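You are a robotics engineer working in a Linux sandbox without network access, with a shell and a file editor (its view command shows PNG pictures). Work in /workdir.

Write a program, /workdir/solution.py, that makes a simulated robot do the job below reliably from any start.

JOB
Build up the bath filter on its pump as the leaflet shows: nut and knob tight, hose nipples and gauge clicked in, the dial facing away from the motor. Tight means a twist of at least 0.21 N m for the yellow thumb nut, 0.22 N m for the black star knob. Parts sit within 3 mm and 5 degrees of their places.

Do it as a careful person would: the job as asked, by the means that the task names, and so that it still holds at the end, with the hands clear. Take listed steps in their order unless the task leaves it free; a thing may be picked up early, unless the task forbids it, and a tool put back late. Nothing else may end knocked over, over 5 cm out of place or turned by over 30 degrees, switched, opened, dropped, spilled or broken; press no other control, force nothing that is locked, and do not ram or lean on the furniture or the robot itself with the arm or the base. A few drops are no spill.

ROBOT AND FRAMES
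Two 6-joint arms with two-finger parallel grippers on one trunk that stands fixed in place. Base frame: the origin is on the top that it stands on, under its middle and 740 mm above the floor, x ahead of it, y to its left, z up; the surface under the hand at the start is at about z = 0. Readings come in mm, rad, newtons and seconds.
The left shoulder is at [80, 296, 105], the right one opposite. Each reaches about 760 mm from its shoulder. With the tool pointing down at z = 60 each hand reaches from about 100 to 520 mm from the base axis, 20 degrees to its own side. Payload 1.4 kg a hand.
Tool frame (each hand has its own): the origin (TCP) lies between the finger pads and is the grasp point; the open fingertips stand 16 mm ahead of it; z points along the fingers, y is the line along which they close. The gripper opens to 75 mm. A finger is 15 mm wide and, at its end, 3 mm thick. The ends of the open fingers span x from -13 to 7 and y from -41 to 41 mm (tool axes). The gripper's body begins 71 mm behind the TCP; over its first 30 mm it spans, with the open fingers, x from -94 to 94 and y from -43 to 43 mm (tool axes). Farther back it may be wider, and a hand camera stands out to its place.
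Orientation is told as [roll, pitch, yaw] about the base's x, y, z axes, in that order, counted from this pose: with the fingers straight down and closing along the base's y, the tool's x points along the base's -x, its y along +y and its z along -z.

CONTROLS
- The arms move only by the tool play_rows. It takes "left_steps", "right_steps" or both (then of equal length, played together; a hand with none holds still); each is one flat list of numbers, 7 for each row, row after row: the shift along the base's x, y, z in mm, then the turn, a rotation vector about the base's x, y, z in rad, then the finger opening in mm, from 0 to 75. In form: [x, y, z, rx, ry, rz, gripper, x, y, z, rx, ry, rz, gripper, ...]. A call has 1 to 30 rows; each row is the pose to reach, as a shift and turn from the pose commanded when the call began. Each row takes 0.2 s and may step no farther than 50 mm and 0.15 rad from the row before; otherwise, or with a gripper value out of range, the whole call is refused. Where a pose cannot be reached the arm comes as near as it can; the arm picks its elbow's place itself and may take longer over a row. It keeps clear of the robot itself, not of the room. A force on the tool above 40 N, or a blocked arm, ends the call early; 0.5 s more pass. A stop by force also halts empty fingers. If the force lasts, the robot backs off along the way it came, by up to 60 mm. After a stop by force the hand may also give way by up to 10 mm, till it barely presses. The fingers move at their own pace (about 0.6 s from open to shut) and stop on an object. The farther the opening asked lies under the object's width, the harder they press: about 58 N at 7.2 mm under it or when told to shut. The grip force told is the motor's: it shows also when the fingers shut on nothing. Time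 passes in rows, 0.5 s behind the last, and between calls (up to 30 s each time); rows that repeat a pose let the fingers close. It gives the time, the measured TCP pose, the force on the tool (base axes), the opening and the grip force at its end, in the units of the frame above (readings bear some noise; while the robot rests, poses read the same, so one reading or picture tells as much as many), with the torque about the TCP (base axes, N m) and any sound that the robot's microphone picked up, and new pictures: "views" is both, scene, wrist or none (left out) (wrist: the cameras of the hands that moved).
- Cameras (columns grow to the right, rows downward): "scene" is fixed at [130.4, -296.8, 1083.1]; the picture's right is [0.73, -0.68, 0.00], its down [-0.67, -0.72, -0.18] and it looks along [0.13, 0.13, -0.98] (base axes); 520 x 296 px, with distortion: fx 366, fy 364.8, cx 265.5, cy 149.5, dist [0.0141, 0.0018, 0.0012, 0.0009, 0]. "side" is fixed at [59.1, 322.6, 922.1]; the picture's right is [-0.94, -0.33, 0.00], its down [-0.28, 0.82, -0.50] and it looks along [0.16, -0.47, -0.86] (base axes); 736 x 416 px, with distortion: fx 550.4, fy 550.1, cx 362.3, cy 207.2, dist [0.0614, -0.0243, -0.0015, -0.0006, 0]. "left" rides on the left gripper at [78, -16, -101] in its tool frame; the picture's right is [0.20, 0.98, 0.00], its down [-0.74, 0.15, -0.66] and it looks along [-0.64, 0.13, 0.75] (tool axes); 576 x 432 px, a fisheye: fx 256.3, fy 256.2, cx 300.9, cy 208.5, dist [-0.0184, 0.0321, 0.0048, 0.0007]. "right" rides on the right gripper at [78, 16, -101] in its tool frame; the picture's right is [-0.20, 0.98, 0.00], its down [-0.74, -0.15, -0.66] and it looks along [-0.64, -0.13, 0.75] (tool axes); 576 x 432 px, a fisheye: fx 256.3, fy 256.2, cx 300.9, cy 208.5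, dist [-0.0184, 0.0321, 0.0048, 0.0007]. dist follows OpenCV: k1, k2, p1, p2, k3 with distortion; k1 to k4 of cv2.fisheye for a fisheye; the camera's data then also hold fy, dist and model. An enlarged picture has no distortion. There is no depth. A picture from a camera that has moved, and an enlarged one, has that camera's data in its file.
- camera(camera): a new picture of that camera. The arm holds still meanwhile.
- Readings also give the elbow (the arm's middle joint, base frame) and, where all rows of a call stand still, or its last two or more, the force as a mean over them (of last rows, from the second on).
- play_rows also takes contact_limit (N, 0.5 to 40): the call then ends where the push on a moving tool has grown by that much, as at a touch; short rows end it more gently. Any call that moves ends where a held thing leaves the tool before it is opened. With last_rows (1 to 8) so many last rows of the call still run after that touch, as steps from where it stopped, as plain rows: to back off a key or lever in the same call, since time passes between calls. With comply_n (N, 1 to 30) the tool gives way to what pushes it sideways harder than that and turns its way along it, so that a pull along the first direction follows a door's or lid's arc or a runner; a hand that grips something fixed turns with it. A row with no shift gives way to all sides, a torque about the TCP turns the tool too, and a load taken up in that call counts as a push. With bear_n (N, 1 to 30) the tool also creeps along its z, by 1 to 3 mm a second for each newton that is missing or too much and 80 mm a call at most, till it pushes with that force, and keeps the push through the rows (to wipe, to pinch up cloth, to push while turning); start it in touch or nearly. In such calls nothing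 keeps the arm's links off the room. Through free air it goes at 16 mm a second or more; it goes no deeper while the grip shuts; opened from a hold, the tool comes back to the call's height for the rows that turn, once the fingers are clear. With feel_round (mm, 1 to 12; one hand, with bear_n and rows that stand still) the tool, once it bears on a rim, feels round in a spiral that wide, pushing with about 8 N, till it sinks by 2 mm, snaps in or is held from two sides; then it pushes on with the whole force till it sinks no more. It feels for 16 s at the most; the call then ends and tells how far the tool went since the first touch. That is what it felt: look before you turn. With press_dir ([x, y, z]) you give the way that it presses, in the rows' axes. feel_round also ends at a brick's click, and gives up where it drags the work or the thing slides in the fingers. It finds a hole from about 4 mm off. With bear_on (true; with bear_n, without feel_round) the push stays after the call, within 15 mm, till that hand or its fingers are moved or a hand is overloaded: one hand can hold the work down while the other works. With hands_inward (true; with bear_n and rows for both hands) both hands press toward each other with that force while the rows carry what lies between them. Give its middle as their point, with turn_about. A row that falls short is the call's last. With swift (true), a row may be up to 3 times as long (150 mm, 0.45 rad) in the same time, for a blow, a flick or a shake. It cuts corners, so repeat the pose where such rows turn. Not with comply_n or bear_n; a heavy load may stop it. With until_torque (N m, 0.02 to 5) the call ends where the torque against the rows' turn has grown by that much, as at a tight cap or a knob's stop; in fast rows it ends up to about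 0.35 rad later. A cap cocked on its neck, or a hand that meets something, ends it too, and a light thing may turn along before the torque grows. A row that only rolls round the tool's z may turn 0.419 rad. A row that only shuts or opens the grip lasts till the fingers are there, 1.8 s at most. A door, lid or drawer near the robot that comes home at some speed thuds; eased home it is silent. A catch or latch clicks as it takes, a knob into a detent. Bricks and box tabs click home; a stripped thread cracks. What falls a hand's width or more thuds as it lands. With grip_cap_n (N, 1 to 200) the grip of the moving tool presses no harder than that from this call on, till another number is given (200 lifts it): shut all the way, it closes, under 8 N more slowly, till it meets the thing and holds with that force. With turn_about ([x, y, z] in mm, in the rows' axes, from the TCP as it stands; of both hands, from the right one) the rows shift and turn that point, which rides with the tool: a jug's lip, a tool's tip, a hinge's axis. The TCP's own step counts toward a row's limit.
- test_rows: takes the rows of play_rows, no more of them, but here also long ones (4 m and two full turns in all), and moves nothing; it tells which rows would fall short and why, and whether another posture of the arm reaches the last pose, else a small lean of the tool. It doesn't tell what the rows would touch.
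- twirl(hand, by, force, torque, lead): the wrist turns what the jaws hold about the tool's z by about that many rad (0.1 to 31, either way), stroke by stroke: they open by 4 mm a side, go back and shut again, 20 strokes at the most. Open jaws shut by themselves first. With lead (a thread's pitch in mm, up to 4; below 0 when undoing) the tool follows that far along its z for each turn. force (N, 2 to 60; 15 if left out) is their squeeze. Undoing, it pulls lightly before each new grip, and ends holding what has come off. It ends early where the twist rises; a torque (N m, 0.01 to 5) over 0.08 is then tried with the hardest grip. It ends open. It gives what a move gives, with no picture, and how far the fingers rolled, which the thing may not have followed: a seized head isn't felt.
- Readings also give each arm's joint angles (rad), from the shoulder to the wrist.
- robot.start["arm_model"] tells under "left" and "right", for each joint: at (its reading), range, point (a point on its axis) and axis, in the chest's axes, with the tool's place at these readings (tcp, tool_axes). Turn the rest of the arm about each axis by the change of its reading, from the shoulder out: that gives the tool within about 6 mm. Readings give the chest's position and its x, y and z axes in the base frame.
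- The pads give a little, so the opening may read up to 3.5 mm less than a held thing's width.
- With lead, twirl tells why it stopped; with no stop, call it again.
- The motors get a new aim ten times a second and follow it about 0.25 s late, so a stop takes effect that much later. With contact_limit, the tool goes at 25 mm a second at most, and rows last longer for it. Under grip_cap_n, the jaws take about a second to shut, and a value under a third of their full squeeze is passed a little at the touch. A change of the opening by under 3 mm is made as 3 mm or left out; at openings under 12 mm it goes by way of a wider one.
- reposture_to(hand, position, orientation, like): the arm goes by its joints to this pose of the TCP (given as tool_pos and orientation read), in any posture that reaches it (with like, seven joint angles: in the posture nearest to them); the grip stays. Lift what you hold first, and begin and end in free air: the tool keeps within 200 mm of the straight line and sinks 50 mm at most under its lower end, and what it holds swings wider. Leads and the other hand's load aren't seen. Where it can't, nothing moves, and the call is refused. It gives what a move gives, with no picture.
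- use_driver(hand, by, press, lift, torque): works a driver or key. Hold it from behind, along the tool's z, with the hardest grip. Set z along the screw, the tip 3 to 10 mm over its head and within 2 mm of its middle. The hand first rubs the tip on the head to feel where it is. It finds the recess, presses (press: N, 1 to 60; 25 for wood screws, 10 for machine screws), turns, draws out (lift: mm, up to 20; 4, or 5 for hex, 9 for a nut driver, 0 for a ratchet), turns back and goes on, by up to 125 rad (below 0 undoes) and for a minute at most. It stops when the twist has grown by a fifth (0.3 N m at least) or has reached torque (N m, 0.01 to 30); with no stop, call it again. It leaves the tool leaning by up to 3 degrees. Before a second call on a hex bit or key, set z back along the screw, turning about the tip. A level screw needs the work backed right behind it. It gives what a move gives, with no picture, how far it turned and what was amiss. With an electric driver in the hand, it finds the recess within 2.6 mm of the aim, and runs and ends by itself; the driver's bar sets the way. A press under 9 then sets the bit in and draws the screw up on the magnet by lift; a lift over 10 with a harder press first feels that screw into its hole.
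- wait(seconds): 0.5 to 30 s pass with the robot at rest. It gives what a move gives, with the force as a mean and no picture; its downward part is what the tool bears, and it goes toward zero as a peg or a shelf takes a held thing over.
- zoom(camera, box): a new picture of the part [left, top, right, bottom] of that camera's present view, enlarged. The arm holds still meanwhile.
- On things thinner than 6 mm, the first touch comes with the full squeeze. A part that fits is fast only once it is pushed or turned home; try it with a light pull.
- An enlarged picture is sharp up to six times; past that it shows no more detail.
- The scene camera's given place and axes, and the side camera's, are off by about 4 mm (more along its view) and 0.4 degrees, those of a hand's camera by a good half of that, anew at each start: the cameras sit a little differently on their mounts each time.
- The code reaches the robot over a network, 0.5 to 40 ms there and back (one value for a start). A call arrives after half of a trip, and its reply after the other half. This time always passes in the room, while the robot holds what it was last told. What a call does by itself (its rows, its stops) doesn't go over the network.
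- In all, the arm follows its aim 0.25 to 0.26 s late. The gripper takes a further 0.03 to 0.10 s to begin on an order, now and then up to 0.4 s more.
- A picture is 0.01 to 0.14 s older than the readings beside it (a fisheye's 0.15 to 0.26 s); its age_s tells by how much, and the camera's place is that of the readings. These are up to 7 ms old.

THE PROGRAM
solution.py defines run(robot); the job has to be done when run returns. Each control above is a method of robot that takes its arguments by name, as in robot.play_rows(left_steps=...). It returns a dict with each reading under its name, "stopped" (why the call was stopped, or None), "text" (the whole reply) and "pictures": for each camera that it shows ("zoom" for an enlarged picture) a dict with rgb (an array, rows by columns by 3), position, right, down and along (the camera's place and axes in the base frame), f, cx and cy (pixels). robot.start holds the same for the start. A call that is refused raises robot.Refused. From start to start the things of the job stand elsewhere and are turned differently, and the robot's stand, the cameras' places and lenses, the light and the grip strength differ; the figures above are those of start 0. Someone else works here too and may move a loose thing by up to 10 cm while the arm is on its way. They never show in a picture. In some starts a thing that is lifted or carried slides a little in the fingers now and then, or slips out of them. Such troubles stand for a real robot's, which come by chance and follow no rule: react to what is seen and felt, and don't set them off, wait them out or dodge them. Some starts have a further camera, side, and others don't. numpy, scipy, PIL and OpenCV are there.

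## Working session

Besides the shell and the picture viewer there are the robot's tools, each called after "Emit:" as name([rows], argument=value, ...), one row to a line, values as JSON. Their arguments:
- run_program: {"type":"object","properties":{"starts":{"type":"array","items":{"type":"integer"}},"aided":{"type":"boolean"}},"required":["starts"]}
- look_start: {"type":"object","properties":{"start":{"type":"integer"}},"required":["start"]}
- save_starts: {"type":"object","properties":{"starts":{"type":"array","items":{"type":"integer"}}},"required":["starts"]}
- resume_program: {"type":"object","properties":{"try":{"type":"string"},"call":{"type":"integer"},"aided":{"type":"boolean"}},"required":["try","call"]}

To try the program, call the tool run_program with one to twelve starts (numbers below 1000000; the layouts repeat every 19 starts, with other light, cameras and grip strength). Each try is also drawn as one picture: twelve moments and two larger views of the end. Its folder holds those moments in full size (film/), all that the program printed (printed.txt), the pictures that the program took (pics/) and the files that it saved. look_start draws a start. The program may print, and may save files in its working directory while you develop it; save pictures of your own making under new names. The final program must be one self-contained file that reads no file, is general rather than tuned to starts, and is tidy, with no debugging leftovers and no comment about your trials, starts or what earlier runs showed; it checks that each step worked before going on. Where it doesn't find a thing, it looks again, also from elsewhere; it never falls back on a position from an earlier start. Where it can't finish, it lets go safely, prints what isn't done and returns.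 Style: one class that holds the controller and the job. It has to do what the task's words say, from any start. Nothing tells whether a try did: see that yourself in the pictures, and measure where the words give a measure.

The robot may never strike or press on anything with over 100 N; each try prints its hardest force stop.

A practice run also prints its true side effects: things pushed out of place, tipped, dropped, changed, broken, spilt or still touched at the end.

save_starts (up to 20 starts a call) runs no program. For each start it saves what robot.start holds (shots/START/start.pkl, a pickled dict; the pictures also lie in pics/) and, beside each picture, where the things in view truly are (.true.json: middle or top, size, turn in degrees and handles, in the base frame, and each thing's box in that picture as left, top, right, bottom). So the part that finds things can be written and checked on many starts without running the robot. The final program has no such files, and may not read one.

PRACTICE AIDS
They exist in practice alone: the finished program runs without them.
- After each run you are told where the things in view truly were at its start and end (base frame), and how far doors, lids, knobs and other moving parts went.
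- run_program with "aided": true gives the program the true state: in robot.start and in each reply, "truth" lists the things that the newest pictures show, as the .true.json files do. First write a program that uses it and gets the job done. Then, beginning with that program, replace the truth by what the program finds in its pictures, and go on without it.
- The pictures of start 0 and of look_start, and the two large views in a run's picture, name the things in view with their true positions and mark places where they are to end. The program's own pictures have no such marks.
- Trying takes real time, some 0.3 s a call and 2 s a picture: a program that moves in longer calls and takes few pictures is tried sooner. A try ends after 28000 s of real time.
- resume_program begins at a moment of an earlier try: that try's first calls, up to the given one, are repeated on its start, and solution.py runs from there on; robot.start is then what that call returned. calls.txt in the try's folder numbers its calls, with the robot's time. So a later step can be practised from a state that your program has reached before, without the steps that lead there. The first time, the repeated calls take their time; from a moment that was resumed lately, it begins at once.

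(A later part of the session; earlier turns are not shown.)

```bash
cd /workdir; cat dev/p5_builder.py
```

```text
CLEAR = 5.5
TIGHT = 25.0
FEW_EDGES = 40
SURE = 0.6
RESTING = (0.0, -0.9, 2.1, 1.2, 0.0, 0.0)
LOOK_NOISE = np.diag([0.7, 0.7, 0.7, 0.0025, 0.0025, 0.0025]) ** 2


class Builder:
    """Controls the two arms and does the job."""

    def __init__(self, robot):
        self.robot = robot
        self.state = {key: value for key, value in robot.start.items() if key != "pictures"}
        self.lens = {name: {key: value for key, value in picture.items() if key != "rgb"} | {
            "size": picture["rgb"].shape[1::-1]} for name, picture in robot.start["pictures"].items()}
        self.foot = {hand: np.r_[robot.start["arm_model"][hand]["point"][0][:2], 0.0] for hand in HANDS}
        self.base = {hand: pose(self.foot[hand]) for hand in HANDS}
        self.mount = {hand: invert(self.reading(hand)) @ camera_pose(self.lens[hand]) for hand in HANDS}
        self.aimed = {hand: self.reading(hand) for hand in HANDS}
        self.opening = dict.fromkeys(HANDS, OPEN)
        self.load = dict.fromkeys(HANDS)
        # Unknowns of each arm (nine of its joints, six of its camera, five of its base), then three of the pump.
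        own = [0.022] * 6 + [0.0012, 0.002, 0.006] + [2.2] * 3 + [0.005] * 3 + [6, 4, 1.5, 0.006, 0.009]
        shared = [0] * 15 + [0, 0, 1.5, 0.006, 0.02]
        self.errors = np.zeros(43)
        self.doubt = np.diag(np.square(own + own + [12, 9, 0.03]))
        self.doubt[:40, :40] += np.kron(np.ones((2, 2)), np.diag(np.square(shared)))
        self.pump = None
        self.leaflet = None
        self.scene_error = np.eye(4)
        self.parts = []
        self.refuted = []
        self.bare = np.zeros(len(SPOTS), bool)
        self.shunned = {hand: [] for hand in HANDS}
        self.steps = list(STEPS)
        self.calibrated = set()
        self.clicked = False

    # Where the arms truly are

    def reading(self, hand):
        axes = Rotation.from_euler("xyz", self.state[hand + "_orientation"]).as_matrix()
        return pose(self.state[hand + "_tool_pos"], axes @ np.diag([-1.0, 1.0, -1.0]))

    @staticmethod
    def unknowns(hand):
        return 20 * HANDS.index(hand) + np.arange(20)

    def joint_error(self, hand, joints):
        return joint_errors(joints) @ self.errors[self.unknowns(hand)[:9]]

    def joints(self, hand):
        read = inverse(pose(self.foot[hand]), self.reading(hand))
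        return read + self.joint_error(hand, read)

    def tool(self, hand):
        return forward(self.base[hand], self.joints(hand))[0]

    def as_read(self, hand, tool):
        joints = inverse(self.base[hand], tool)
        if joints is None:
            raise RuntimeError("a pose is out of reach")
        read = joints - self.joint_error(hand, joints)
        return forward(pose(self.foot[hand]), joints - self.joint_error(hand, read))[0]

    def eye(self, hand):
        """The hand's camera in its tool frame."""
        return nudged(self.mount[hand], self.errors[self.unknowns(hand)[9:15]])

    def camera(self, hand):
        return self.tool(hand) @ self.eye(hand)

    def width(self, hand):
        return self.state[hand + "_grip_width"]

    # Moving

    def call(self, control, **arguments):
        reply = getattr(self.robot, control)(**arguments)
        self.state.update({key: value for key, value in reply.items() if key != "pictures"})
        self.clicked |= any(sound in (reply.get("heard") or "") for sound in ("snap", "click"))
        return reply

    def play(self, hand, poses, opening=None, pace=45.0, spin=0.14, still=0, **options):
        """Goes through the poses in straight lines. Gives why it was stopped, or None."""
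        if opening is not None:
            self.opening[hand] = float(np.clip(opening, 0, OPEN))
        # Each move ends a little off at random, so only half of a small miss is counted.
        start, rows = self.reading(hand), []
        miss = step_between(start, self.aimed[hand])
        if size(miss) < 2.6:
            start = nudged(start, miss / 2)
        targets = [self.as_read(hand, tool) for tool in poses]
        targets += targets[-1:] * still
        self.aimed[hand] = targets[-1]
        while targets:
            last = rows[-1] if rows else np.zeros(6)
            step = step_between(start, targets[0]) - last
            count = int(np.ceil(max(np.linalg.norm(step[:3]) / pace, np.linalg.norm(step[3:]) / spin, 0.5)))
            rows.append(last + step / count)
            if count == 1:
                targets.pop(0)
            if not targets or len(rows) == 30 or np.linalg.norm(rows[-1][3:]) > 2.6:
                steps = np.c_[rows, np.full(len(rows), self.opening[hand])].ravel().tolist()
                stopped = self.call("play_rows", **{hand + "_steps": steps}, **options)["stopped"]
                if stopped:
                    self.aimed[hand] = self.reading(hand)
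                    return stopped
                start, rows = nudged(start, rows[-1]), []
        return None

    def settle(self, hand, tool, tolerance=1.3, tries=3, **options):
        """Goes straight to a pose and takes out what the soft joints leave."""
        for _ in range(tries):
            stopped = self.play(hand, [tool], still=2, **options)
            if stopped or size(step_between(self.tool(hand), tool)) < tolerance:
                break
        return stopped

    def grip(self, hand, opening, **options):
        rows = 2 + int(abs(opening - self.width(hand)) / 25) + 4 * (opening < self.width(hand))
        return self.play(hand, [self.tool(hand)], opening, still=rows, **options)

    # Keeping clear

    def solids(self, hand, but=None, folded=False):
        """All that this hand has to keep clear of, with the other arm as it is or folded."""
        solids = stand_solids(self.foot, 1000)
        if self.pump is not None:
            solids += bench_solids(self.pump) + pump_solids(self.pump)
        if self.leaflet is not None:
            solids += leaflet_solids(self.leaflet)
        for part in self.parts:
            if part is not but and not any(part is load for load in self.load.values()):
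                solids += shape_solids(part.kind, part.pose, 0 if part.fitted else 3)
        other = HANDS[hand == "left"]
        tool, points, _ = forward(self.base[other], RESTING if folded else self.joints(other))
        balls = np.vstack([link_probes(points), np.c_[carry(tool, [(-10, 0, -15), (-44, 0, -90), (60, 0, -110)]),
                                                     [55, 75, 45]]])
        return packed(solids + [post(pose(centre), radius + 10, -radius - 10, radius + 10) for *centre, radius in balls])

    def probes(self, hand, opening, kind=None, grip=None):
        probes = hand_probes(opening, self.mount[hand][:3, 3])
        if kind is None:
            return probes
        load = shape_probes(kind)
        return np.vstack([probes, np.c_[carry(grip, load[:, :3]), load[:, 3]]])

    def clearances(self, hand, joints, probes, solids):
        """The gaps between the arm and each solid, and last between its hand and its own upper arm."""
        tool, points, _ = forward(self.base[hand], joints)
        balls = np.c_[carry(tool, probes[:, :3]), probes[:, 3]]
        links = link_probes(points)
        own = np.linalg.norm(balls[:, None, :3] - links[:4, :3], axis=2) - balls[:, 3:] - links[:4, 3]
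        return np.r_[gaps(solids, np.vstack([balls, links[3:]])), own.min()]

    def crowding(self, hand, tools, probes, solids):
        """How near a run of poses comes to things, the stand above all; infinite where it touches one."""
        cost, berth = 0.0, np.where(np.arange(len(solids[0]) + 1) < 6, 38, 22)
        for tool in tools:
            clear = self.clearances(hand, inverse(self.base[hand], tool), probes, solids)
            if clear.min() < CLEAR - 2.5:
                return np.inf
            cost = max(cost, (np.maximum(berth - clear, 0) ** 2).sum() / 100 + TIGHT * (clear.min() < CLEAR))
        return cost

    def strain(self, hand, tool):
        """What speaks against the posture for a pose; infinite where it is out of reach."""
        joints = inverse(self.base[hand], tool)
        room = -1 if joints is None else joint_room(joints - self.errors[self.unknowns(hand)[:6]])
        if room < 0.02:
            return np.inf
        return ((max(0.3 - room, 0) / 0.12) ** 2 + TIGHT * (room < 0.06) + (max(joints[2] - 2.55, 0) / 0.3) ** 2
                + (max(0.9 - joints[2], 0) / 0.15) ** 2 + 0.4 * joints[5] ** 2
                + sum(60 * np.exp(-((joints - other) ** 2).sum() / 0.08) for other in self.shunned[hand]))

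    def unseen(self, hand, tools, kind, frame, solids):
        """The share of a part that the solids hide from the hand's camera, for each pose of the tool."""
        eyes = np.array([carry(tool, self.mount[hand][:3, 3]) for tool in tools])
        return np.mean([blocked(solids, point, eyes) for point in carry(frame, landmarks(kind))], 0)

    def easiest(self, hand, runs, probes, solids, extra=0.0):
        """The cost and the number of the easiest of several runs of poses."""
        strains = np.array([max(self.strain(hand, tool) for tool in run) for run in runs]) + extra
        best = (np.inf, 0)
        for k in np.argsort(strains):
            if strains[k] < best[0]:
                best = min(best, (strains[k] + self.crowding(hand, runs[k], probes, solids), k))
        return best

    def lifts(self, hand, joints, scatter):
        """Raised postures near the given one, and so many more that are scattered round it."""
        tool = forward(self.base[hand], joints)[0]
        away = tool[:3, 3] - self.foot[hand]
        yaw, reach = tool_yaw(tool), np.hypot(*away[:2])
        lean = np.arctan2(tool[:3, 2] @ heading(yaw), -tool[2, 2])
        poses = [shifted(tool, UP * rise) for rise in (40, 90, 150)]
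        poses += [pose(tool[:3, 3] + UP * rise, tool_axes(yaw, lean + more))
                  for rise, more in ((90, 0.35), (170, 0.6))]
        poses += [pose(self.foot[hand] + heading(bearing(away)) * np.clip(reach, 250, far) + UP * height,
                       tool_axes(bearing(away), tilt * DEG))
                  for far, height, tilt in ((400, 215, 30), (270, 215, 30), (400, 290, 50), (280, 330, 55))]
        postures = [inverse(self.base[hand], each) for each in poses]
        postures += [joints - (0, back, back, 0, 0, 0) for back in (0.12, 0.3)]
        postures += list(joints + np.random.default_rng(0).normal(0, 0.35, (scatter, 6)))
        return [np.clip(each, *(JOINT_RANGE + (0.09, -0.09)).T) for each in postures if each is not None]

    def route(self, hand, goal, probes, solids, margin, scatter):
        """The tool's poses along a way to the goal (joint angles) that keeps the margin, or None."""
        start = self.joints(hand)
        nodes = [start, goal] + [node for end in (start, goal) for node in self.lifts(hand, end, scatter)
                                 if self.clearances(hand, node, probes, solids).min() > margin]
        places = np.array([forward(self.base[hand], node)[0][:3, 3] for node in nodes])
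        ends = [self.clearances(hand, node, probes, solids) for node in nodes[:2]]
        lengths = 1.5 + np.maximum(np.abs(np.array(nodes)[:, None] - nodes).max(2) / 0.12,
                                   np.linalg.norm(places[:, None] - places, axis=2) / 40)
        known = {}

        def passable(a, b):
            for joints in np.linspace(nodes[a], nodes[b], int(2.5 * lengths[a, b])):
                from_ends = np.linalg.norm(forward(self.base[hand], joints)[0][:3, 3] - places[:2], axis=1)
                wanted = np.minimum(margin, np.minimum(*(end - 2 + margin * way / 120
                                                         for end, way in zip(ends, from_ends))))
                if (self.clearances(hand, joints, probes, solids) < wanted).any():
                    return False
            return True

        while True:
            total, before = dijkstra(lengths, indices=0, return_predecessors=True)
            if not np.isfinite(total[1]):
                return None
            way = [1]
            while way[0]:
                way.insert(0, before[way[0]])
            for a, b in zip(way, way[1:]):
                if not known.setdefault((a, b), (a, b) in known or passable(a, b)):
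                    lengths[a, b] = lengths[b, a] = np.inf
                    break
            else:
                return [forward(self.base[hand], joints)[0] for a, b in zip(way, way[1:])
                        for joints in np.linspace(nodes[a], nodes[b], int(lengths[a, b]) + 1)[1:]]

    def passes(self, hand, tools):
        """Whether the robot lets the arm pass the rest of itself on the way through these poses."""
        rows = [np.zeros(7)]
        for k in np.linspace(len(tools) - 1, 0, min(len(tools), 30)).astype(int)[::-1]:
            step = step_between(self.reading(hand), self.as_read(hand, tools[k]))
            turn = min(step[3:], step[3:] - 2 * np.pi * unit(step[3:]), key=lambda each: np.linalg.norm(each - rows[-1][3:6]))
            rows.append(np.r_[step[:3], turn, OPEN])
        return "would meet" not in self.robot.test_rows(**{hand + "_steps": np.ravel(rows[1:]).tolist()})["text"]

    def shun(self, hand, tool):
        self.shunned[hand].append(inverse(self.base[hand], tool))

    def try_travel(self, hand, tool, opening=None, then=()):
        """Takes the hand to a pose in free air. False where there is no way to it and on to the poses `then`."""
        load = self.load[hand]
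        widest = max(self.width(hand), opening or 0)
        probes = self.probes(hand, widest, *((load.kind, load.grip) if load else ()))
        goal = inverse(self.base[hand], tool)
        if goal is None:
            return False
        for margin, scatter in ((24, 0), (15, 0), (30, 60), (15, 60), (8, 0), (8, 150)):
            way = self.route(hand, goal, probes, self.solids(hand), margin, scatter)
            if way is not None and self.passes(hand, [*way, *then]):
                break
        else:
            self.shun(hand, tool)
            return False
        stopped = self.play(hand, way, opening, still=3)
        miss = step_between(self.tool(hand), tool)
        if stopped or np.linalg.norm(miss[:3]) > 25 or np.linalg.norm(miss[3:]) > 0.15:
            self.shun(hand, tool)
            raise RuntimeError(f"the {hand} arm was held up: {stopped or 'it fell short'}")
        if np.linalg.norm(miss[:3]) > 3:
            self.settle(hand, tool, 3, 2)
        return True

    def travel(self, hand, tool, opening=None, then=()):
        if not self.try_travel(hand, tool, opening, then):
            raise RuntimeError(f"there is no clear way for the {hand} arm")

    def holds(self, hand):
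        return abs(self.width(hand) - self.load[hand].width) < 5

    # Looking

    def look(self, hand, centre, radius):
        """An enlarged picture of a ball of space, with what the hand hides marked."""
        lens, camera = self.lens[hand], self.camera(hand)
        pixel = project(lens, camera, centre)[0]
        half = max(lens["f"] * np.arctan2(radius, np.linalg.norm(centre - camera[:3, 3])), 40)
        half = min(half, lens["size"][1] / 2)
        pixel = np.clip(pixel, half, np.array(lens["size"]) - half)
        picture = self.call("zoom", camera=hand, box=np.r_[pixel - half, pixel + half].tolist())["pictures"]["zoom"]
        view = make_view(picture, self.camera(hand) @ invert(self.reading(hand) @ self.mount[hand])
                         @ camera_pose(picture))
        view.hand, view.tool, view.eye = hand, self.tool(hand), self.camera(hand)
        return view

    def hide(self, view, but=None):
        """Marks what the hand and its load hide, and what the pump and the other parts hide of the part `but`."""
        load, hulls = self.load[view.hand], hand_hulls(self.width(view.hand))
        if load is not None and load is not but and load.kind != "sleeve":
            hulls += [carry(load.grip, hull) for hull in hull_points(SHAPES[load.kind])]
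        cover(view, [carry(view.tool, hull) for hull in hulls])
        if but is not None and but is not load:
            others = [part for part in self.parts if part is not but and (part.fitted or part.kind != "sleeve")
                      and not (part.kind == but.kind == "disc" and part.fitted and but.fitted)]
            view.screens = screens(pump_solids(self.pump)
                                   + [solid for part in others for solid in shape_solids(part.kind, part.pose)])

    def slopes(self, hand, point):
        """How a thing at this point seems to move with each unknown of the arm that looks at it."""
        joints = self.joints(hand)
        slopes = np.zeros((6, len(self.errors)))
        slopes[:, self.unknowns(hand)] = -np.c_[
            jacobian(self.base[hand], joints, point) @ joint_errors(joints),
            lever(point - self.camera(hand)[:3, 3]) @ both(self.tool(hand)[:3, :3]),
            lever(point - self.foot[hand])[:, :5]]
        return slopes

    def learn(self, slopes, spread, found):
        """Takes a fit into the unknowns (a Kalman update)."""
        gain = self.doubt @ slopes.T @ np.linalg.inv(spread)
        self.errors += gain @ found.step
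        self.doubt -= gain @ (spread - found.spread) @ gain.T
        for hand in HANDS:
            self.base[hand] = nudged(pose(self.foot[hand]), np.r_[self.errors[self.unknowns(hand)[15:]], 0])
        if self.pump is not None:
            x, y, turn = self.errors[-3:]
            change = shifted(swung(np.eye(4), self.pump[:3, 3], UP * turn), (x, y, 0))
            self.pump, self.scene_error, self.errors[-3:] = change @ self.pump, change @ self.scene_error, 0
            self.leaflet = None if self.leaflet is None else change @ self.leaflet
            for part in self.parts:
                part.pose = change @ part.pose

    def see_fingers(self, hand):
        """Finds how the camera sits on the hand, from the open fingers."""
        for _ in range(2):
            view = self.look(hand, carry(self.tool(hand), (0, 0, -5)), 62)
            view.camera = invert(view.tool) @ view.camera
            slopes = np.zeros((6, len(self.errors)))
            slopes[:, self.unknowns(hand)[9:15]] = -lever(-self.eye(hand)[:3, 3])
            spread = slopes @ self.doubt @ slopes.T + np.diag([0.3] * 3 + [0.004] * 3) ** 2
            found = best_fit(view, lambda eye: finger_edges(self.width(hand)), np.eye(4), spread, 7, 0.85, 6)
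            if found.support > 0.6:
                self.learn(slopes, spread, found)
                return True
        return False

    def see_pump(self, hand):
        """The pump's pose as this hand sees it from where it is, or None."""
        view = self.look(hand, carry(self.pump, (0, 0, DECK)), 115)
        self.hide(view)
        slopes = self.slopes(hand, self.pump[:3, 3])
        slopes[[0, 1, 5], [-3, -2, -1]] = 1
        spread = slopes @ self.doubt @ slopes.T + LOOK_NOISE
        doubt = np.sqrt(np.trace(spread[:3, :3]))
        standing = screens(pump_solids(np.eye(4))[3:] + [solid for part in self.parts if part.fitted for solid
                                                         in shape_solids(part.kind, invert(self.pump) @ part.pose)])
        found = best_fit(view, lambda eye: DECK_EDGES[~blocked(standing, eye, DECK_EDGES[:, :3])], self.pump, spread,
                         4 + 2 * doubt, SUPPORT["pump"], 16, min(2 + doubt / 3, 6))
        if found.support < 0.8 * SUPPORT["pump"] or found.count < 25:
            return None
        self.learn(slopes, spread, found)
        return self.camera(hand) @ invert(view.eye) @ found.pose

    def see_loose(self, hand, part, doubt):
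        """Finds a part on the bench near where it is thought to be. False where it is plainly not there."""
        kind, centre = part.kind, middle(part)
        slopes = self.slopes(hand, part.pose[:3, 3])
        spread = slopes @ self.doubt @ slopes.T + LOOK_NOISE
        search = 2 * doubt + 2 * np.sqrt(np.trace(spread[:3, :3]))
        view = self.look(hand, centre, SIZE[kind] + search)
        self.hide(view, part)
        turning = lever(part.pose[:3, 3] - centre)[:, 5] * doubt * (0.06 if kind == "knob" else 0.025)
        rolling = np.r_[0, 0, 0, part.pose[:3, 2]] * 0.02 * (kind == "gauge")
        spread += np.diag([doubt, doubt, 0, 0, 0, 0]) ** 2 * 4 + np.outer(turning, turning) + np.outer(rolling, rolling)
        if len(seen_edges(view, edges_of(kind), part.pose)[0]) < FEW_EDGES:
            return True
        found = best_fit(view, edges_of(kind), part.pose, spread, search, SUPPORT[kind], 12)
        if found.support < FAIR * SUPPORT[kind]:
            return False
        if found.support > 0.9 * SUPPORT[kind]:
            self.learn(slopes, spread, found)
        if kind == "disc" and mirrors(view, found.pose) is not None:
            part.shiny = mirrors(view, found.pose)
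        part.pose = self.camera(hand) @ invert(view.eye) @ found.pose
        return True

    def see_load(self, hand):
        """Finds how the part sits in the fingers: about as it was taken, unless it has plainly slid."""
        part = self.load[hand]
        part.pose, sound = self.tool(hand) @ part.grip, SUPPORT[part.kind]
        view = self.look(hand, middle(part), SIZE[part.kind] + 10)
        self.hide(view, part)
        view.camera = invert(view.tool) @ view.camera
        pads = lever(part.taken[:3, 3] - (2, 0, 10))
        still, slid = (pads @ np.diag([slide, 0.4, slide, 0.006, pivot, 0.006]) ** 2 @ pads.T
                       for slide, pivot in ((0.7, 0.015), (4.0, 0.15)))
        found = best_fit(view, edges_of(part.kind), part.taken, still, 2.5, sound + 0.1, 4)
        if found.support < sound + 0.1:
            other = best_fit(view, edges_of(part.kind), part.taken, slid, 12, 0.9, 12)
            if other.support > max(found.support + 0.15, sound + 0.05):
                found, part.taken = other, other.pose
        if found.support < FAIR * sound:
            return False
        part.grip = found.pose
        return True

    def see_seat(self, hand, step):
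        """The place of a step's part as this hand sees it from where it is."""
        pump = self.see_pump(hand)
        return (self.pump if pump is None else pump) @ pose(step.seat)

    def see_standing(self, hand, part, seat, rises):
        """How far over its seat a part that was let go stands, or None where it is plainly not there."""
        kind = part.kind
        guesses = [flat_pose(*seat[:3, 3] + UP * rise, bearing(part.pose[:3, 0])) for rise in rises]
        part.pose = guesses[0]
        view = self.look(hand, middle(part), SIZE[kind] + 14)
        self.hide(view, part)
        if len(seen_edges(view, edges_of(kind), part.pose)[0]) < FEW_EDGES:
            return rises[0]
        spread = np.diag([0.7, 0.7, 1.5, 0.012, 0.012, {"knob": 0.35, "gauge": 0.15}.get(kind, 0.001)]) ** 2
        found = max((best_fit(view, edges_of(kind), guess, spread, 2, SUPPORT[kind], 8 if kind != "disc" else 2)
                     for guess in guesses), key=lambda each: each.support)
        if found.support < FAIR * SUPPORT[kind]:
            return None
        part.pose = found.pose
        return found.pose[2, 3] - seat[2, 3]
```

Emit:
run_program(starts=[19,20,21,22,23,24,25,28,29,31,36,37])

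```text
start 19: the program ran to its end; ended at 159 s after 147 calls; force stops 0; side effects: none; picture: runs/027_start19/film.png
truly, at the start (base frame, mm): blue filter grid middle [235.0, 155.0, 4.0], turned -136.0 degrees; white filter disc middle [275.0, 73.0, 4.0], turned 167.0 degrees; blue filter grid middle [213.0, -229.0, 4.0], turned -59.0 degrees; black carbon disc middle [104.0, -37.0, 4.0], turned -87.0 degrees; blue filter grid middle [120.0, -129.0, 4.0], turned 117.0 degrees; steel press plate middle [119.0, 62.0, 4.0], turned 55.0 degrees; clear filter sleeve middle [332.0, -204.0, 40.0], turned 79.0 degrees; grey filter lid middle [698.0, -182.0, 7.0], turned -46.0 degrees; yellow thumb nut middle [362.0, -64.0, 7.0], turned -63.0 degrees; black star knob middle [421.0, -169.0, 15.0], turned 26.0 degrees; red hose nipple middle [460.0, -231.0, 9.0], turned 123.0 degrees; blue hose nipple middle [378.0, -275.0, 9.0], turned -44.0 degrees; pressure gauge middle [402.0, -340.0, 10.0], turned 56.0 degrees; fittings holder middle [518.0, -337.0, 12.0], turned -45.0 degrees; filter leaflet middle [526.0, 59.0, 133.0], turned -49.0 degrees; green lens middle [665.0, -414.0, 23.0], turned -45.0 degrees
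truly, at the end (base frame, mm): blue filter grid middle [235.0, 155.0, 4.0], turned -136.0 degrees; white filter disc middle [275.0, 73.0, 4.0], turned 167.0 degrees; blue filter grid middle [213.0, -229.0, 4.0], turned -59.0 degrees; black carbon disc middle [104.0, -37.0, 4.0], turned -87.0 degrees; blue filter grid middle [120.0, -129.0, 4.0], turned 117.0 degrees; steel press plate middle [119.0, 62.0, 4.0], turned 55.0 degrees; clear filter sleeve middle [332.0, -204.0, 40.0], turned 79.0 degrees; grey filter lid middle [698.0, -182.0, 7.0], turned -46.0 degrees; yellow thumb nut middle [362.0, -64.0, 7.0], turned -63.0 degrees; black star knob middle [421.0, -169.0, 15.0], turned 26.0 degrees; red hose nipple middle [460.0, -231.0, 9.0], turned 123.0 degrees; blue hose nipple middle [378.0, -275.0, 9.0], turned -44.0 degrees; pressure gauge middle [315.0, -127.0, 69.0], turned 99.0 degrees; filter leaflet middle [526.0, 59.0, 133.0], turned -49.0 degrees; fittings holder middle [518.0, -337.0, 12.0], turned -45.0 degrees
gauge: there is no clear way for the left arm
gauge: there is no clear way for the left arm
gauge: there is no clear way for the left arm
gauge: there is no clear way for the left arm
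gauge: there is no clear way for the left arm
gauge: there is no clear way for the left arm
Not done: gauge, blue nipple, red nipple (there is no clear way for the left arm)
The left arm is not put away: there is no clear way for the left arm

start 20: the program ran to its end; ended at 482 s after 380 calls; force stops 0; side effects: none; picture: runs/027_start20/film.png
truly, at the start (base frame, mm): blue filter grid middle [439.0, 563.0, 4.0], turned -37.0 degrees; white filter disc middle [332.0, 427.0, 4.0], turned -105.0 degrees; blue filter grid middle [241.0, 237.0, 4.0], turned 12.0 degrees; black carbon disc middle [240.0, 331.0, 4.0], turned 163.0 degrees; blue filter grid middle [402.0, 294.0, 4.0], turned -72.0 degrees; steel press plate middle [242.0, 138.0, 4.0], turned -64.0 degrees; clear filter sleeve middle [440.0, 60.0, 40.0], turned 108.0 degrees; grey filter lid middle [489.0, -78.0, 7.0], turned -159.0 degrees; yellow thumb nut middle [399.0, -28.0, 7.0], turned -34.0 degrees; black star knob middle [109.0, 91.0, 15.0], turned 21.0 degrees; red hose nipple middle [238.0, 39.0, 9.0], turned -161.0 degrees; blue hose nipple middle [318.0, 25.0, 9.0], turned -140.0 degrees; pressure gauge middle [168.0, -201.0, 10.0], turned -9.0 degrees; green lens middle [378.0, -363.0, 23.0], turned -90.0 degrees; fittings holder middle [328.0, -205.0, 12.0], turned -90.0 degrees; lens board middle [333.0, -405.0, 11.0], turned -90.0 degrees
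truly, at the end (base frame, mm): blue filter grid middle [439.0, 563.0, 4.0], turned -37.0 degrees; white filter disc middle [332.0, 427.0, 4.0], turned -105.0 degrees; blue filter grid middle [241.0, 237.0, 4.0], turned 12.0 degrees; black carbon disc middle [240.0, 331.0, 4.0], turned 163.0 degrees; blue filter grid middle [402.0, 294.0, 4.0], turned -72.0 degrees; steel press plate middle [242.0, 138.0, 4.0], turned -64.0 degrees; clear filter sleeve middle [440.0, 60.0, 40.0], turned 108.0 degrees; grey filter lid middle [489.0, -78.0, 7.0], turned -159.0 degrees; yellow thumb nut middle [399.0, -28.0, 7.0], turned -34.0 degrees; black star knob middle [109.0, 91.0, 15.0], turned 21.0 degrees; red hose nipple middle [354.0, 210.0, 62.0], turned 98.0 degrees; blue hose nipple middle [312.0, 210.0, 62.0], turned 26.0 degrees; pressure gauge middle [333.0, 88.0, 68.0], turned -90.0 degrees; spectacle frame middle [297.0, -405.0, 24.0], turned -90.0 degrees; fittings holder middle [328.0, -205.0, 12.0], turned -90.0 degrees; green lens middle [378.0, -363.0, 23.0], turned -90.0 degrees
gauge: the gauge is not held

start 21: the program ran to its end; ended at 382 s after 304 calls; force stops 0; side effects: none; picture: runs/027_start21/film.png
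truly, at the start (base frame, mm): blue filter grid middle [193.0, -185.0, 4.0], turned -25.0 degrees; white filter disc middle [371.0, 39.0, 4.0], turned 89.0 degrees; blue filter grid middle [152.0, -108.0, 4.0], turned -161.0 degrees; black carbon disc middle [386.0, -72.0, 4.0], turned 5.0 degrees; blue filter grid middle [169.0, 67.0, 4.0], turned -136.0 degrees; steel press plate middle [314.0, 108.0, 4.0], turned 85.0 degrees; clear filter sleeve middle [326.0, -392.0, 40.0], turned 167.0 degrees; grey filter lid middle [91.0, -437.0, 7.0], turned -90.0 degrees; yellow thumb nut middle [149.0, -327.0, 7.0], turned 84.0 degrees; black star knob middle [193.0, -410.0, 15.0], turned 29.0 degrees; red hose nipple middle [49.0, -515.0, 9.0], turned -162.0 degrees; blue hose nipple middle [467.0, -500.0, 9.0], turned 34.0 degrees; pressure gauge middle [240.0, -628.0, 10.0], turned -176.0 degrees; filter leaflet middle [582.0, -180.0, 133.0], turned -89.0 degrees; fittings holder middle [278.0, -555.0, 12.0], turned -90.0 degrees; green lens middle [328.0, -713.0, 23.0], turned -90.0 degrees
truly, at the end (base frame, mm): blue filter grid middle [193.0, -185.0, 4.0], turned -25.0 degrees; white filter disc middle [371.0, 39.0, 4.0], turned 89.0 degrees; blue filter grid middle [152.0, -108.0, 4.0], turned -161.0 degrees; black carbon disc middle [386.0, -72.0, 4.0], turned 5.0 degrees; blue filter grid middle [169.0, 67.0, 4.0], turned -136.0 degrees; steel press plate middle [314.0, 108.0, 4.0], turned 85.0 degrees; clear filter sleeve middle [326.0, -392.0, 40.0], turned 167.0 degrees; grey filter lid middle [91.0, -437.0, 7.0], turned -90.0 degrees; yellow thumb nut middle [149.0, -327.0, 7.0], turned 84.0 degrees; black star knob middle [193.0, -410.0, 15.0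], turned 29.0 degrees; red hose nipple middle [304.0, -140.0, 62.0], turned 24.0 degrees; blue hose nipple middle [262.0, -140.0, 62.0], turned 140.0 degrees; pressure gauge middle [283.0, -262.0, 68.0], turned -91.0 degrees; fittings holder middle [278.0, -555.0, 12.0], turned -90.0 degrees; filter leaflet middle [582.0, -180.0, 133.0], turned -89.0 degrees

start 22: the program ran to its end; ended at 317 s after 223 calls; force stops 0; side effects: none; picture: runs/027_start22/film.png
truly, at the start (base frame, mm): blue filter grid middle [149.0, 512.0, 4.0], turned 116.0 degrees; white filter disc middle [219.0, 598.0, 4.0], turned -10.0 degrees; blue filter grid middle [309.0, 415.0, 4.0], turned -38.0 degrees; black carbon disc middle [211.0, 304.0, 4.0], turned 105.0 degrees; blue filter grid middle [396.0, 356.0, 4.0], turned -14.0 degrees; steel press plate middle [125.0, 418.0, 4.0], turned -35.0 degrees; clear filter sleeve middle [209.0, 189.0, 40.0], turned 115.0 degrees; grey filter lid middle [373.0, 3.0, 7.0], turned 121.0 degrees; yellow thumb nut middle [366.0, 268.0, 7.0], turned -26.0 degrees; black star knob middle [246.0, 38.0, 15.0], turned -92.0 degrees; red hose nipple middle [364.0, 133.0, 9.0], turned -48.0 degrees; blue hose nipple middle [186.0, 58.0, 9.0], turned 135.0 degrees; pressure gauge middle [91.0, 135.0, 10.0], turned -93.0 degrees; green lens middle [328.0, -313.0, 23.0], turned -90.0 degrees; green lens middle [328.0, -397.0, 23.0], turned -90.0 degrees; filter leaflet middle [559.0, 220.0, 133.0], turned -91.0 degrees
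truly, at the end (base frame, mm): blue filter grid middle [149.0, 512.0, 4.0], turned 116.0 degrees; white filter disc middle [219.0, 598.0, 4.0], turned -10.0 degrees; blue filter grid middle [309.0, 415.0, 4.0], turned -38.0 degrees; black carbon disc middle [211.0, 304.0, 4.0], turned 105.0 degrees; blue filter grid middle [396.0, 356.0, 4.0], turned -14.0 degrees; steel press plate middle [125.0, 418.0, 4.0], turned -35.0 degrees; clear filter sleeve middle [209.0, 189.0, 40.0], turned 115.0 degrees; grey filter lid middle [373.0, 3.0, 7.0], turned 121.0 degrees; yellow thumb nut middle [366.0, 268.0, 7.0], turned -26.0 degrees; black star knob middle [246.0, 38.0, 15.0], turned -92.0 degrees; red hose nipple middle [364.0, 133.0, 9.0], turned -48.0 degrees; blue hose nipple middle [186.0, 58.0, 9.0], turned 135.0 degrees; pressure gauge middle [309.0, 88.0, 13.0], turned 129.0 degrees; spectacle frame middle [247.0, -355.0, 24.0], turned -90.0 degrees; green lens middle [328.0, -313.0, 23.0], turned -90.0 degrees; lens board middle [283.0, -355.0, 11.0], turned -90.0 degrees
gauge: the gauge is not where it was
gauge: the gauge is not in its place
2, in set_in
    hand = self.fetch(step)
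  File "/workdir/dev/all.py", line 1729, in fetch
    plan = self.plan(step, self.locate(step))
                           ~~~~~~~~~~~^^^^^^
  File "/workdir/dev/all.py", line 1614, in locate
    self.note(view)
    ~~~~~~~~~^^^^^^
  File "/workdir/tools/devrun.py", line 111, in logged_note
    _note(self,view); inventory(self) if self.pump is not None else None
    ~~~~~^^^^^^^^^^^
  File "/workdir/dev/all.py", line 1533, in note
    colours = colour_maps(view)
  File "/workdir/dev/all.py", line 776, in colour_maps
    seen = sample(view.tones, near)
  File "/workdir/dev/all.py", line 214, in sample
    values = cv2.remap(image, grid[..., 0], grid[..., 1], cv2.INTER_LINEAR, borderMode=cv2.BORDER_REPLICATE)
cv2.error: OpenCV(4.12.0) /io/opencv/modules/imgproc/src/imgwarp.cpp:1703: error: (-215:Assertion failed) !_map1.empty() in function 'remap'

start 23: the program ran to its end; ended at 360 s after 355 calls; force stops 0; side effects: none; picture: runs/027_start23/film.png
truly, at the start (base frame, mm): blue filter grid middle [67.0, 73.0, 4.0], turned 169.0 degrees; white filter disc middle [184.0, -60.0, 4.0], turned -63.0 degrees; blue filter grid middle [127.0, 152.0, 4.0], turned -123.0 degrees; black carbon disc middle [189.0, 68.0, 4.0], turned 135.0 degrees; blue filter grid middle [303.0, -122.0, 4.0], turned 48.0 degrees; steel press plate middle [377.0, 69.0, 4.0], turned -2.0 degrees; clear filter sleeve middle [309.0, -303.0, 40.0], turned -148.0 degrees; grey filter lid middle [155.0, -194.0, 7.0], turned -67.0 degrees; yellow thumb nut middle [289.0, -414.0, 7.0], turned -117.0 degrees; black star knob middle [88.0, -90.0, 15.0], turned -36.0 degrees; red hose nipple middle [0.0, -504.0, 9.0], turned 178.0 degrees; blue hose nipple middle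 [173.0, -288.0, 9.0], turned 174.0 degrees; pressure gauge middle [354.0, -548.0, 10.0], turned 0.0 degrees; filter leaflet middle [515.0, -256.0, 133.0], turned -91.0 degrees; fittings holder middle [228.0, -555.0, 12.0], turned -90.0 degrees; green lens middle [278.0, -713.0, 23.0], turned -90.0 degrees
truly, at the end (base frame, mm): blue filter grid middle [67.0, 73.0, 4.0], turned 169.0 degrees; white filter disc middle [184.0, -60.0, 4.0], turned -63.0 degrees; blue filter grid middle [127.0, 152.0, 4.0], turned -123.0 degrees; black carbon disc middle [189.0, 68.0, 4.0], turned 135.0 degrees; blue filter grid middle [303.0, -122.0, 4.0], turned 48.0 degrees; steel press plate middle [377.0, 69.0, 4.0], turned -2.0 degrees; clear filter sleeve middle [309.0, -303.0, 40.0], turned -148.0 degrees; grey filter lid middle [155.0, -194.0, 7.0], turned -67.0 degrees; yellow thumb nut middle [289.0, -414.0, 7.0], turned -117.0 degrees; black star knob middle [88.0, -90.0, 15.0], turned -36.0 degrees; red hose nipple middle [0.0, -504.0, 9.0], turned 178.0 degrees; blue hose nipple middle [173.0, -288.0, 9.0], turned 174.0 degrees; pressure gauge middle [233.0, -262.0, 68.0], turned -90.0 degrees; fittings holder middle [228.0, -555.0, 12.0], turned -90.0 degrees; filter leaflet middle [515.0, -256.0, 133.0], turned -91.0 degrees
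blue nipple: no hand can take the blue nipple where it lies
blue nipple: no hand can take the blue nipple where it lies
blue nipple: no hand can take the blue nipple where it lies
blue nipple: no hand can take the blue nipple where it lies
blue nipple: no hand can take the blue nipple where it lies
blue nipple: no hand can take the blue nipple where it lies
Not done: blue nipple, red nipple (no hand can take the blue nipple where it lies)

start 24: the program ran to its end; ended at 451 s after 378 calls; force stops 0; side effects: none; picture: runs/027_start24/film.png
truly, at the start (base frame, mm): blue filter grid middle [140.0, 56.0, 4.0], turned -30.0 degrees; white filter disc middle [125.0, 184.0, 4.0], turned -10.0 degrees; blue filter grid middle [185.0, -99.0, 4.0], turned -16.0 degrees; black carbon disc middle [252.0, 101.0, 4.0], turned 58.0 degrees; blue filter grid middle [402.0, -77.0, 4.0], turned -94.0 degrees; steel press plate middle [296.0, 16.0, 4.0], turned 82.0 degrees; clear filter sleeve middle [305.0, -444.0, 40.0], turned 61.0 degrees; grey filter lid middle [192.0, -312.0, 7.0], turned 21.0 degrees; yellow thumb nut middle [386.0, -326.0, 7.0], turned 26.0 degrees; black star knob middle [174.0, -204.0, 15.0], turned -95.0 degrees; red hose nipple middle [117.0, -406.0, 9.0], turned 156.0 degrees; blue hose nipple middle [257.0, -380.0, 9.0], turned -116.0 degrees; pressure gauge middle [106.0, -537.0, 10.0], turned 122.0 degrees; filter leaflet middle [570.0, -192.0, 133.0], turned -87.0 degrees; fittings holder middle [278.0, -555.0, 12.0], turned -90.0 degrees; green lens middle [328.0, -713.0, 23.0], turned -90.0 degrees
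truly, at the end (base frame, mm): blue filter grid middle [140.0, 56.0, 4.0], turned -30.0 degrees; white filter disc middle [125.0, 184.0, 4.0], turned -10.0 degrees; blue filter grid middle [185.0, -99.0, 4.0], turned -16.0 degrees; black carbon disc middle [252.0, 101.0, 4.0], turned 58.0 degrees; blue filter grid middle [402.0, -77.0, 4.0], turned -94.0 degrees; steel press plate middle [296.0, 16.0, 4.0], turned 82.0 degrees; clear filter sleeve middle [305.0, -444.0, 40.0], turned 61.0 degrees; grey filter lid middle [192.0, -312.0, 7.0], turned 21.0 degrees; yellow thumb nut middle [386.0, -326.0, 7.0], turned 26.0 degrees; black star knob middle [174.0, -204.0, 15.0], turned -95.0 degrees; red hose nipple middle [304.0, -140.0, 62.0], turned 21.0 degrees; blue hose nipple middle [262.0, -140.0, 62.0], turned 31.0 degrees; pressure gauge middle [283.0, -262.0, 68.0], turned -90.0 degrees; fittings holder middle [278.0, -555.0, 12.0], turned -90.0 degrees; filter leaflet middle [570.0, -192.0, 133.0], turned -87.0 degrees
blue nipple: the blue nipple does not go onto its place

start 25: the program ran to its end; ended at 417 s after 351 calls; force stops 0; side effects: none; picture: runs/027_start25/film.png
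truly, at the start (base frame, mm): blue filter grid middle [373.0, 142.0, 4.0], turned -111.0 degrees; white filter disc middle [205.0, 157.0, 4.0], turned 179.0 degrees; blue filter grid middle [290.0, 88.0, 4.0], turned 126.0 degrees; black carbon disc middle [331.0, -44.0, 4.0], turned -154.0 degrees; blue filter grid middle [252.0, -175.0, 4.0], turned -42.0 degrees; steel press plate middle [171.0, 19.0, 4.0], turned 152.0 degrees; clear filter sleeve middle [440.0, -103.0, 40.0], turned -147.0 degrees; grey filter lid middle [163.0, -344.0, 7.0], turned 162.0 degrees; yellow thumb nut middle [474.0, -266.0, 7.0], turned 169.0 degrees; black star knob middle [312.0, -369.0, 15.0], turned -77.0 degrees; red hose nipple middle [362.0, -412.0, 9.0], turned -161.0 degrees; blue hose nipple middle [206.0, -246.0, 9.0], turned -9.0 degrees; pressure gauge middle [233.0, -617.0, 10.0], turned 83.0 degrees; filter leaflet middle [630.0, -227.0, 133.0], turned -91.0 degrees; fittings holder middle [328.0, -555.0, 12.0], turned -90.0 degrees; green lens middle [378.0, -713.0, 23.0], turned -90.0 degrees
truly, at the end (base frame, mm): blue filter grid middle [373.0, 142.0, 4.0], turned -111.0 degrees; white filter disc middle [205.0, 157.0, 4.0], turned 179.0 degrees; blue filter grid middle [290.0, 88.0, 4.0], turned 126.0 degrees; black carbon disc middle [331.0, -44.0, 4.0], turned -154.0 degrees; blue filter grid middle [252.0, -175.0, 4.0], turned -42.0 degrees; steel press plate middle [171.0, 19.0, 4.0], turned 152.0 degrees; clear filter sleeve middle [440.0, -103.0, 40.0], turned -147.0 degrees; grey filter lid middle [163.0, -344.0, 7.0], turned 162.0 degrees; yellow thumb nut middle [474.0, -266.0, 7.0], turned 169.0 degrees; black star knob middle [312.0, -369.0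, 15.0], turned -77.0 degrees; red hose nipple middle [354.0, -140.0, 62.0], turned 138.0 degrees; blue hose nipple middle [312.0, -140.0, 62.0], turned 133.0 degrees; pressure gauge middle [333.0, -262.0, 68.0], turned -90.0 degrees; fittings holder middle [328.0, -555.0, 12.0], turned -90.0 degrees; filter leaflet middle [630.0, -227.0, 133.0], turned -91.0 degrees

start 28: the program ran to its end; ended at 392 s after 299 calls; force stops 0; side effects: none; picture: runs/027_start28/film.png
truly, at the start (base frame, mm): blue filter grid middle [172.0, 104.0, 4.0], turned 178.0 degrees; white filter disc middle [229.0, -40.0, 4.0], turned 97.0 degrees; blue filter grid middle [258.0, -157.0, 4.0], turned -98.0 degrees; black carbon disc middle [284.0, 58.0, 4.0], turned 176.0 degrees; blue filter grid middle [491.0, 45.0, 4.0], turned 35.0 degrees; steel press plate middle [156.0, -148.0, 4.0], turned 0.0 degrees; clear filter sleeve middle [416.0, -282.0, 40.0], turned 85.0 degrees; grey filter lid middle [282.0, -363.0, 7.0], turned -85.0 degrees; yellow thumb nut middle [476.0, -148.0, 7.0], turned -67.0 degrees; black star knob middle [198.0, -356.0, 15.0], turned 110.0 degrees; red hose nipple middle [370.0, -427.0, 9.0], turned 87.0 degrees; blue hose nipple middle [86.0, -536.0, 9.0], turned -180.0 degrees; pressure gauge middle [235.0, -482.0, 10.0], turned -94.0 degrees; filter leaflet middle [616.0, -252.0, 133.0], turned -91.0 degrees; fittings holder middle [328.0, -555.0, 12.0], turned -90.0 degrees; green lens middle [378.0, -713.0, 23.0], turned -90.0 degrees
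truly, at the end (base frame, mm): blue filter grid middle [172.0, 104.0, 4.0], turned 178.0 degrees; white filter disc middle [229.0, -40.0, 4.0], turned 97.0 degrees; blue filter grid middle [258.0, -157.0, 4.0], turned -98.0 degrees; black carbon disc middle [284.0, 58.0, 4.0], turned 176.0 degrees; blue filter grid middle [491.0, 45.0, 4.0], turned 35.0 degrees; steel press plate middle [156.0, -148.0, 4.0], turned 0.0 degrees; clear filter sleeve middle [416.0, -282.0, 40.0], turned 85.0 degrees; grey filter lid middle [282.0, -363.0, 7.0], turned -85.0 degrees; yellow thumb nut middle [476.0, -148.0, 7.0], turned -67.0 degrees; black star knob middle [198.0, -356.0, 15.0], turned 110.0 degrees; red hose nipple middle [354.0, -140.0, 62.0], turned 69.0 degrees; blue hose nipple middle [312.0, -140.0, 62.0], turned 170.0 degrees; pressure gauge middle [333.0, -262.0, 68.0], turned -90.0 degrees; fittings holder middle [328.0, -555.0, 12.0], turned -90.0 degrees; filter leaflet middle [616.0, -252.0, 133.0], turned -91.0 degrees

start 29: the program ran to its end; ended at 381 s after 296 calls; force stops 0; side effects: none; picture: runs/027_start29/film.png
truly, at the start (base frame, mm): blue filter grid middle [149.0, 257.0, 4.0], turned 127.0 degrees; white filter disc middle [158.0, 365.0, 4.0], turned -43.0 degrees; blue filter grid middle [125.0, 145.0, 4.0], turned -77.0 degrees; black carbon disc middle [461.0, 224.0, 4.0], turned 16.0 degrees; blue filter grid middle [406.0, 460.0, 4.0], turned 78.0 degrees; steel press plate middle [425.0, 365.0, 4.0], turned -56.0 degrees; clear filter sleeve middle [445.0, -6.0, 40.0], turned 23.0 degrees; grey filter lid middle [102.0, 53.0, 7.0], turned 96.0 degrees; yellow thumb nut middle [315.0, 307.0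, 7.0], turned 99.0 degrees; black star knob middle [173.0, -189.0, 15.0], turned 137.0 degrees; red hose nipple middle [256.0, 59.0, 9.0], turned 49.0 degrees; blue hose nipple middle [275.0, 129.0, 9.0], turned -108.0 degrees; pressure gauge middle [416.0, 95.0, 10.0], turned 105.0 degrees; green lens middle [378.0, -363.0, 23.0], turned -90.0 degrees; fittings holder middle [328.0, -205.0, 12.0], turned -90.0 degrees; lens board middle [333.0, -405.0, 11.0], turned -90.0 degrees
truly, at the end (base frame, mm): blue filter grid middle [149.0, 257.0, 4.0], turned 127.0 degrees; white filter disc middle [158.0, 365.0, 4.0], turned -43.0 degrees; blue filter grid middle [125.0, 145.0, 4.0], turned -77.0 degrees; black carbon disc middle [461.0, 224.0, 4.0], turned 16.0 degrees; blue filter grid middle [406.0, 460.0, 4.0], turned 78.0 degrees; steel press plate middle [425.0, 365.0, 4.0], turned -56.0 degrees; clear filter sleeve middle [445.0, -6.0, 40.0], turned 23.0 degrees; grey filter lid middle [102.0, 53.0, 7.0], turned 96.0 degrees; yellow thumb nut middle [315.0, 307.0, 7.0], turned 99.0 degrees; black star knob middle [173.0, -189.0, 15.0], turned 137.0 degrees; red hose nipple middle [354.0, 210.0, 62.0], turned 97.0 degrees; blue hose nipple middle [312.0, 210.0, 62.0], turned 40.0 degrees; pressure gauge middle [333.0, 88.0, 68.0], turned -90.0 degrees; spectacle frame middle [297.0, -405.0, 24.0], turned -90.0 degrees; fittings holder middle [328.0, -205.0, 12.0], turned -90.0 degrees; green lens middle [378.0, -363.0, 23.0], turned -90.0 degrees

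start 31: the program ran to its end; ended at 380 s after 304 calls; force stops 0; side effects: none; picture: runs/027_start31/film.png
truly, at the start (base frame, mm): blue filter grid middle [317.0, 189.0, 4.0], turned 49.0 degrees; white filter disc middle [234.0, 88.0, 4.0], turned 102.0 degrees; blue filter grid middle [91.0, -128.0, 4.0], turned 2.0 degrees; black carbon disc middle [365.0, 1.0, 4.0], turned 90.0 degrees; blue filter grid middle [193.0, -38.0, 4.0], turned 47.0 degrees; steel press plate middle [189.0, -165.0, 4.0], turned -141.0 degrees; clear filter sleeve middle [422.0, -277.0, 40.0], turned 170.0 degrees; grey filter lid middle [340.0, -349.0, 7.0], turned 2.0 degrees; yellow thumb nut middle [100.0, -484.0, 7.0], turned 107.0 degrees; black star knob middle [162.0, -394.0, 15.0], turned -65.0 degrees; red hose nipple middle [416.0, -401.0, 9.0], turned 67.0 degrees; blue hose nipple middle [214.0, -252.0, 9.0], turned 175.0 degrees; pressure gauge middle [527.0, -516.0, 10.0], turned -72.0 degrees; filter leaflet middle [575.0, -175.0, 133.0], turned -88.0 degrees; fittings holder middle [278.0, -555.0, 12.0], turned -90.0 degrees; green lens middle [328.0, -713.0, 23.0], turned -90.0 degrees
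truly, at the end (base frame, mm): blue filter grid middle [317.0, 189.0, 4.0], turned 49.0 degrees; white filter disc middle [234.0, 88.0, 4.0], turned 102.0 degrees; blue filter grid middle [91.0, -128.0, 4.0], turned 2.0 degrees; black carbon disc middle [365.0, 1.0, 4.0], turned 90.0 degrees; blue filter grid middle [193.0, -38.0, 4.0], turned 47.0 degrees; steel press plate middle [189.0, -165.0, 4.0], turned -141.0 degrees; clear filter sleeve middle [422.0, -277.0, 40.0], turned 170.0 degrees; grey filter lid middle [340.0, -349.0, 7.0], turned 2.0 degrees; yellow thumb nut middle [100.0, -484.0, 7.0], turned 107.0 degrees; black star knob middle [162.0, -394.0, 15.0], turned -65.0 degrees; red hose nipple middle [416.0, -401.0, 9.0], turned 67.0 degrees; blue hose nipple middle [262.0, -140.0, 63.0], turned 33.0 degrees; pressure gauge middle [283.0, -262.0, 68.0], turned -90.0 degrees; fittings holder middle [278.0, -555.0, 12.0], turned -90.0 degrees; filter leaflet middle [575.0, -175.0, 133.0], turned -88.0 degrees
blue nipple: the blue nipple is not seen in its place
blue nipple: the blue nipple is not seen in its place
blue nipple: the blue nipple is not seen in its place
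blue nipple: the blue nipple is not seen in its place
blue nipple: the blue nipple is not seen in its place
blue nipple: the blue nipple is not seen in its place
Not done: blue nipple, red nipple (the blue nipple is not seen in its place)

start 36: the program ran to its end; ended at 368 s after 286 calls; force stops 0; side effects: none; picture: runs/027_start36/film.png
truly, at the start (base frame, mm): blue filter grid middle [281.0, 50.0, 4.0], turned 116.0 degrees; white filter disc middle [354.0, -116.0, 4.0], turned 67.0 degrees; blue filter grid middle [198.0, 197.0, 4.0], turned -86.0 degrees; black carbon disc middle [115.0, -93.0, 4.0], turned 151.0 degrees; blue filter grid middle [367.0, 127.0, 4.0], turned 177.0 degrees; steel press plate middle [306.0, -25.0, 4.0], turned 88.0 degrees; clear filter sleeve middle [357.0, -284.0, 40.0], turned -13.0 degrees; grey filter lid middle [262.0, -420.0, 7.0], turned -158.0 degrees; yellow thumb nut middle [62.0, -451.0, 7.0], turned -78.0 degrees; black star knob middle [477.0, -506.0, 15.0], turned 65.0 degrees; red hose nipple middle [167.0, -484.0, 9.0], turned -90.0 degrees; blue hose nipple middle [184.0, -386.0, 9.0], turned 163.0 degrees; pressure gauge middle [421.0, -594.0, 10.0], turned 96.0 degrees; fittings holder middle [278.0, -555.0, 12.0], turned -90.0 degrees; spectacle frame middle [247.0, -755.0, 24.0], turned -90.0 degrees; green lens middle [328.0, -713.0, 23.0], turned -90.0 degrees
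truly, at the end (base frame, mm): blue filter grid middle [281.0, 50.0, 4.0], turned 116.0 degrees; white filter disc middle [354.0, -116.0, 4.0], turned 67.0 degrees; blue filter grid middle [198.0, 197.0, 4.0], turned -86.0 degrees; black carbon disc middle [115.0, -93.0, 4.0], turned 151.0 degrees; blue filter grid middle [367.0, 127.0, 4.0], turned 177.0 degrees; steel press plate middle [306.0, -25.0, 4.0], turned 88.0 degrees; clear filter sleeve middle [357.0, -284.0, 40.0], turned -13.0 degrees; grey filter lid middle [262.0, -420.0, 7.0], turned -158.0 degrees; yellow thumb nut middle [62.0, -451.0, 7.0], turned -78.0 degrees; black star knob middle [477.0, -506.0, 15.0], turned 65.0 degrees; red hose nipple middle [304.0, -140.0, 62.0], turned 37.0 degrees; blue hose nipple middle [262.0, -140.0, 62.0], turned 154.0 degrees; pressure gauge middle [283.0, -262.0, 68.0], turned -91.0 degrees; fittings holder middle [278.0, -555.0, 12.0], turned -90.0 degrees; filter leaflet middle [570.0, -107.0, 133.0], turned -87.0 degrees

start 37: the program ran to its end; ended at 449 s after 353 calls; force stops 0; side effects: none; picture: runs/027_start37/film.png
truly, at the start (base frame, mm): blue filter grid middle [317.0, 501.0, 4.0], turned -136.0 degrees; white filter disc middle [228.0, 454.0, 4.0], turned 30.0 degrees; blue filter grid middle [398.0, 255.0, 4.0], turned 52.0 degrees; black carbon disc middle [272.0, 356.0, 4.0], turned 167.0 degrees; blue filter grid middle [71.0, 524.0, 4.0], turned 105.0 degrees; steel press plate middle [262.0, 654.0, 4.0], turned -105.0 degrees; clear filter sleeve middle [136.0, 98.0, 40.0], turned -15.0 degrees; grey filter lid middle [505.0, -117.0, 7.0], turned 129.0 degrees; yellow thumb nut middle [126.0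, 186.0, 7.0], turned 177.0 degrees; black star knob middle [78.0, -137.0, 15.0], turned -179.0 degrees; red hose nipple middle [125.0, -202.0, 9.0], turned -86.0 degrees; blue hose nipple middle [25.0, 89.0, 9.0], turned -162.0 degrees; pressure gauge middle [274.0, 52.0, 10.0], turned 22.0 degrees; green lens middle [328.0, -313.0, 23.0], turned -90.0 degrees; green lens middle [328.0, -397.0, 23.0], turned -90.0 degrees; lens board middle [283.0, -355.0, 11.0], turned -90.0 degrees
truly, at the end (base frame, mm): blue filter grid middle [317.0, 501.0, 4.0], turned -136.0 degrees; white filter disc middle [228.0, 454.0, 4.0], turned 30.0 degrees; blue filter grid middle [398.0, 255.0, 4.0], turned 52.0 degrees; black carbon disc middle [272.0, 356.0, 4.0], turned 167.0 degrees; blue filter grid middle [71.0, 524.0, 4.0], turned 105.0 degrees; steel press plate middle [262.0, 654.0, 4.0], turned -105.0 degrees; clear filter sleeve middle [136.0, 98.0, 40.0], turned -15.0 degrees; grey filter lid middle [505.0, -117.0, 7.0], turned 129.0 degrees; yellow thumb nut middle [126.0, 186.0, 7.0], turned 177.0 degrees; black star knob middle [78.0, -137.0, 15.0], turned -179.0 degrees; red hose nipple middle [304.0, 260.0, 62.0], turned 114.0 degrees; blue hose nipple middle [262.0, 260.0, 62.0], turned 171.0 degrees; pressure gauge middle [283.0, 138.0, 68.0], turned -90.0 degrees; spectacle frame middle [247.0, -355.0, 24.0], turned -90.0 degrees; green lens middle [328.0, -313.0, 23.0], turned -90.0 degrees; lens board middle [283.0, -355.0, 11.0], turned -90.0 degrees
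```

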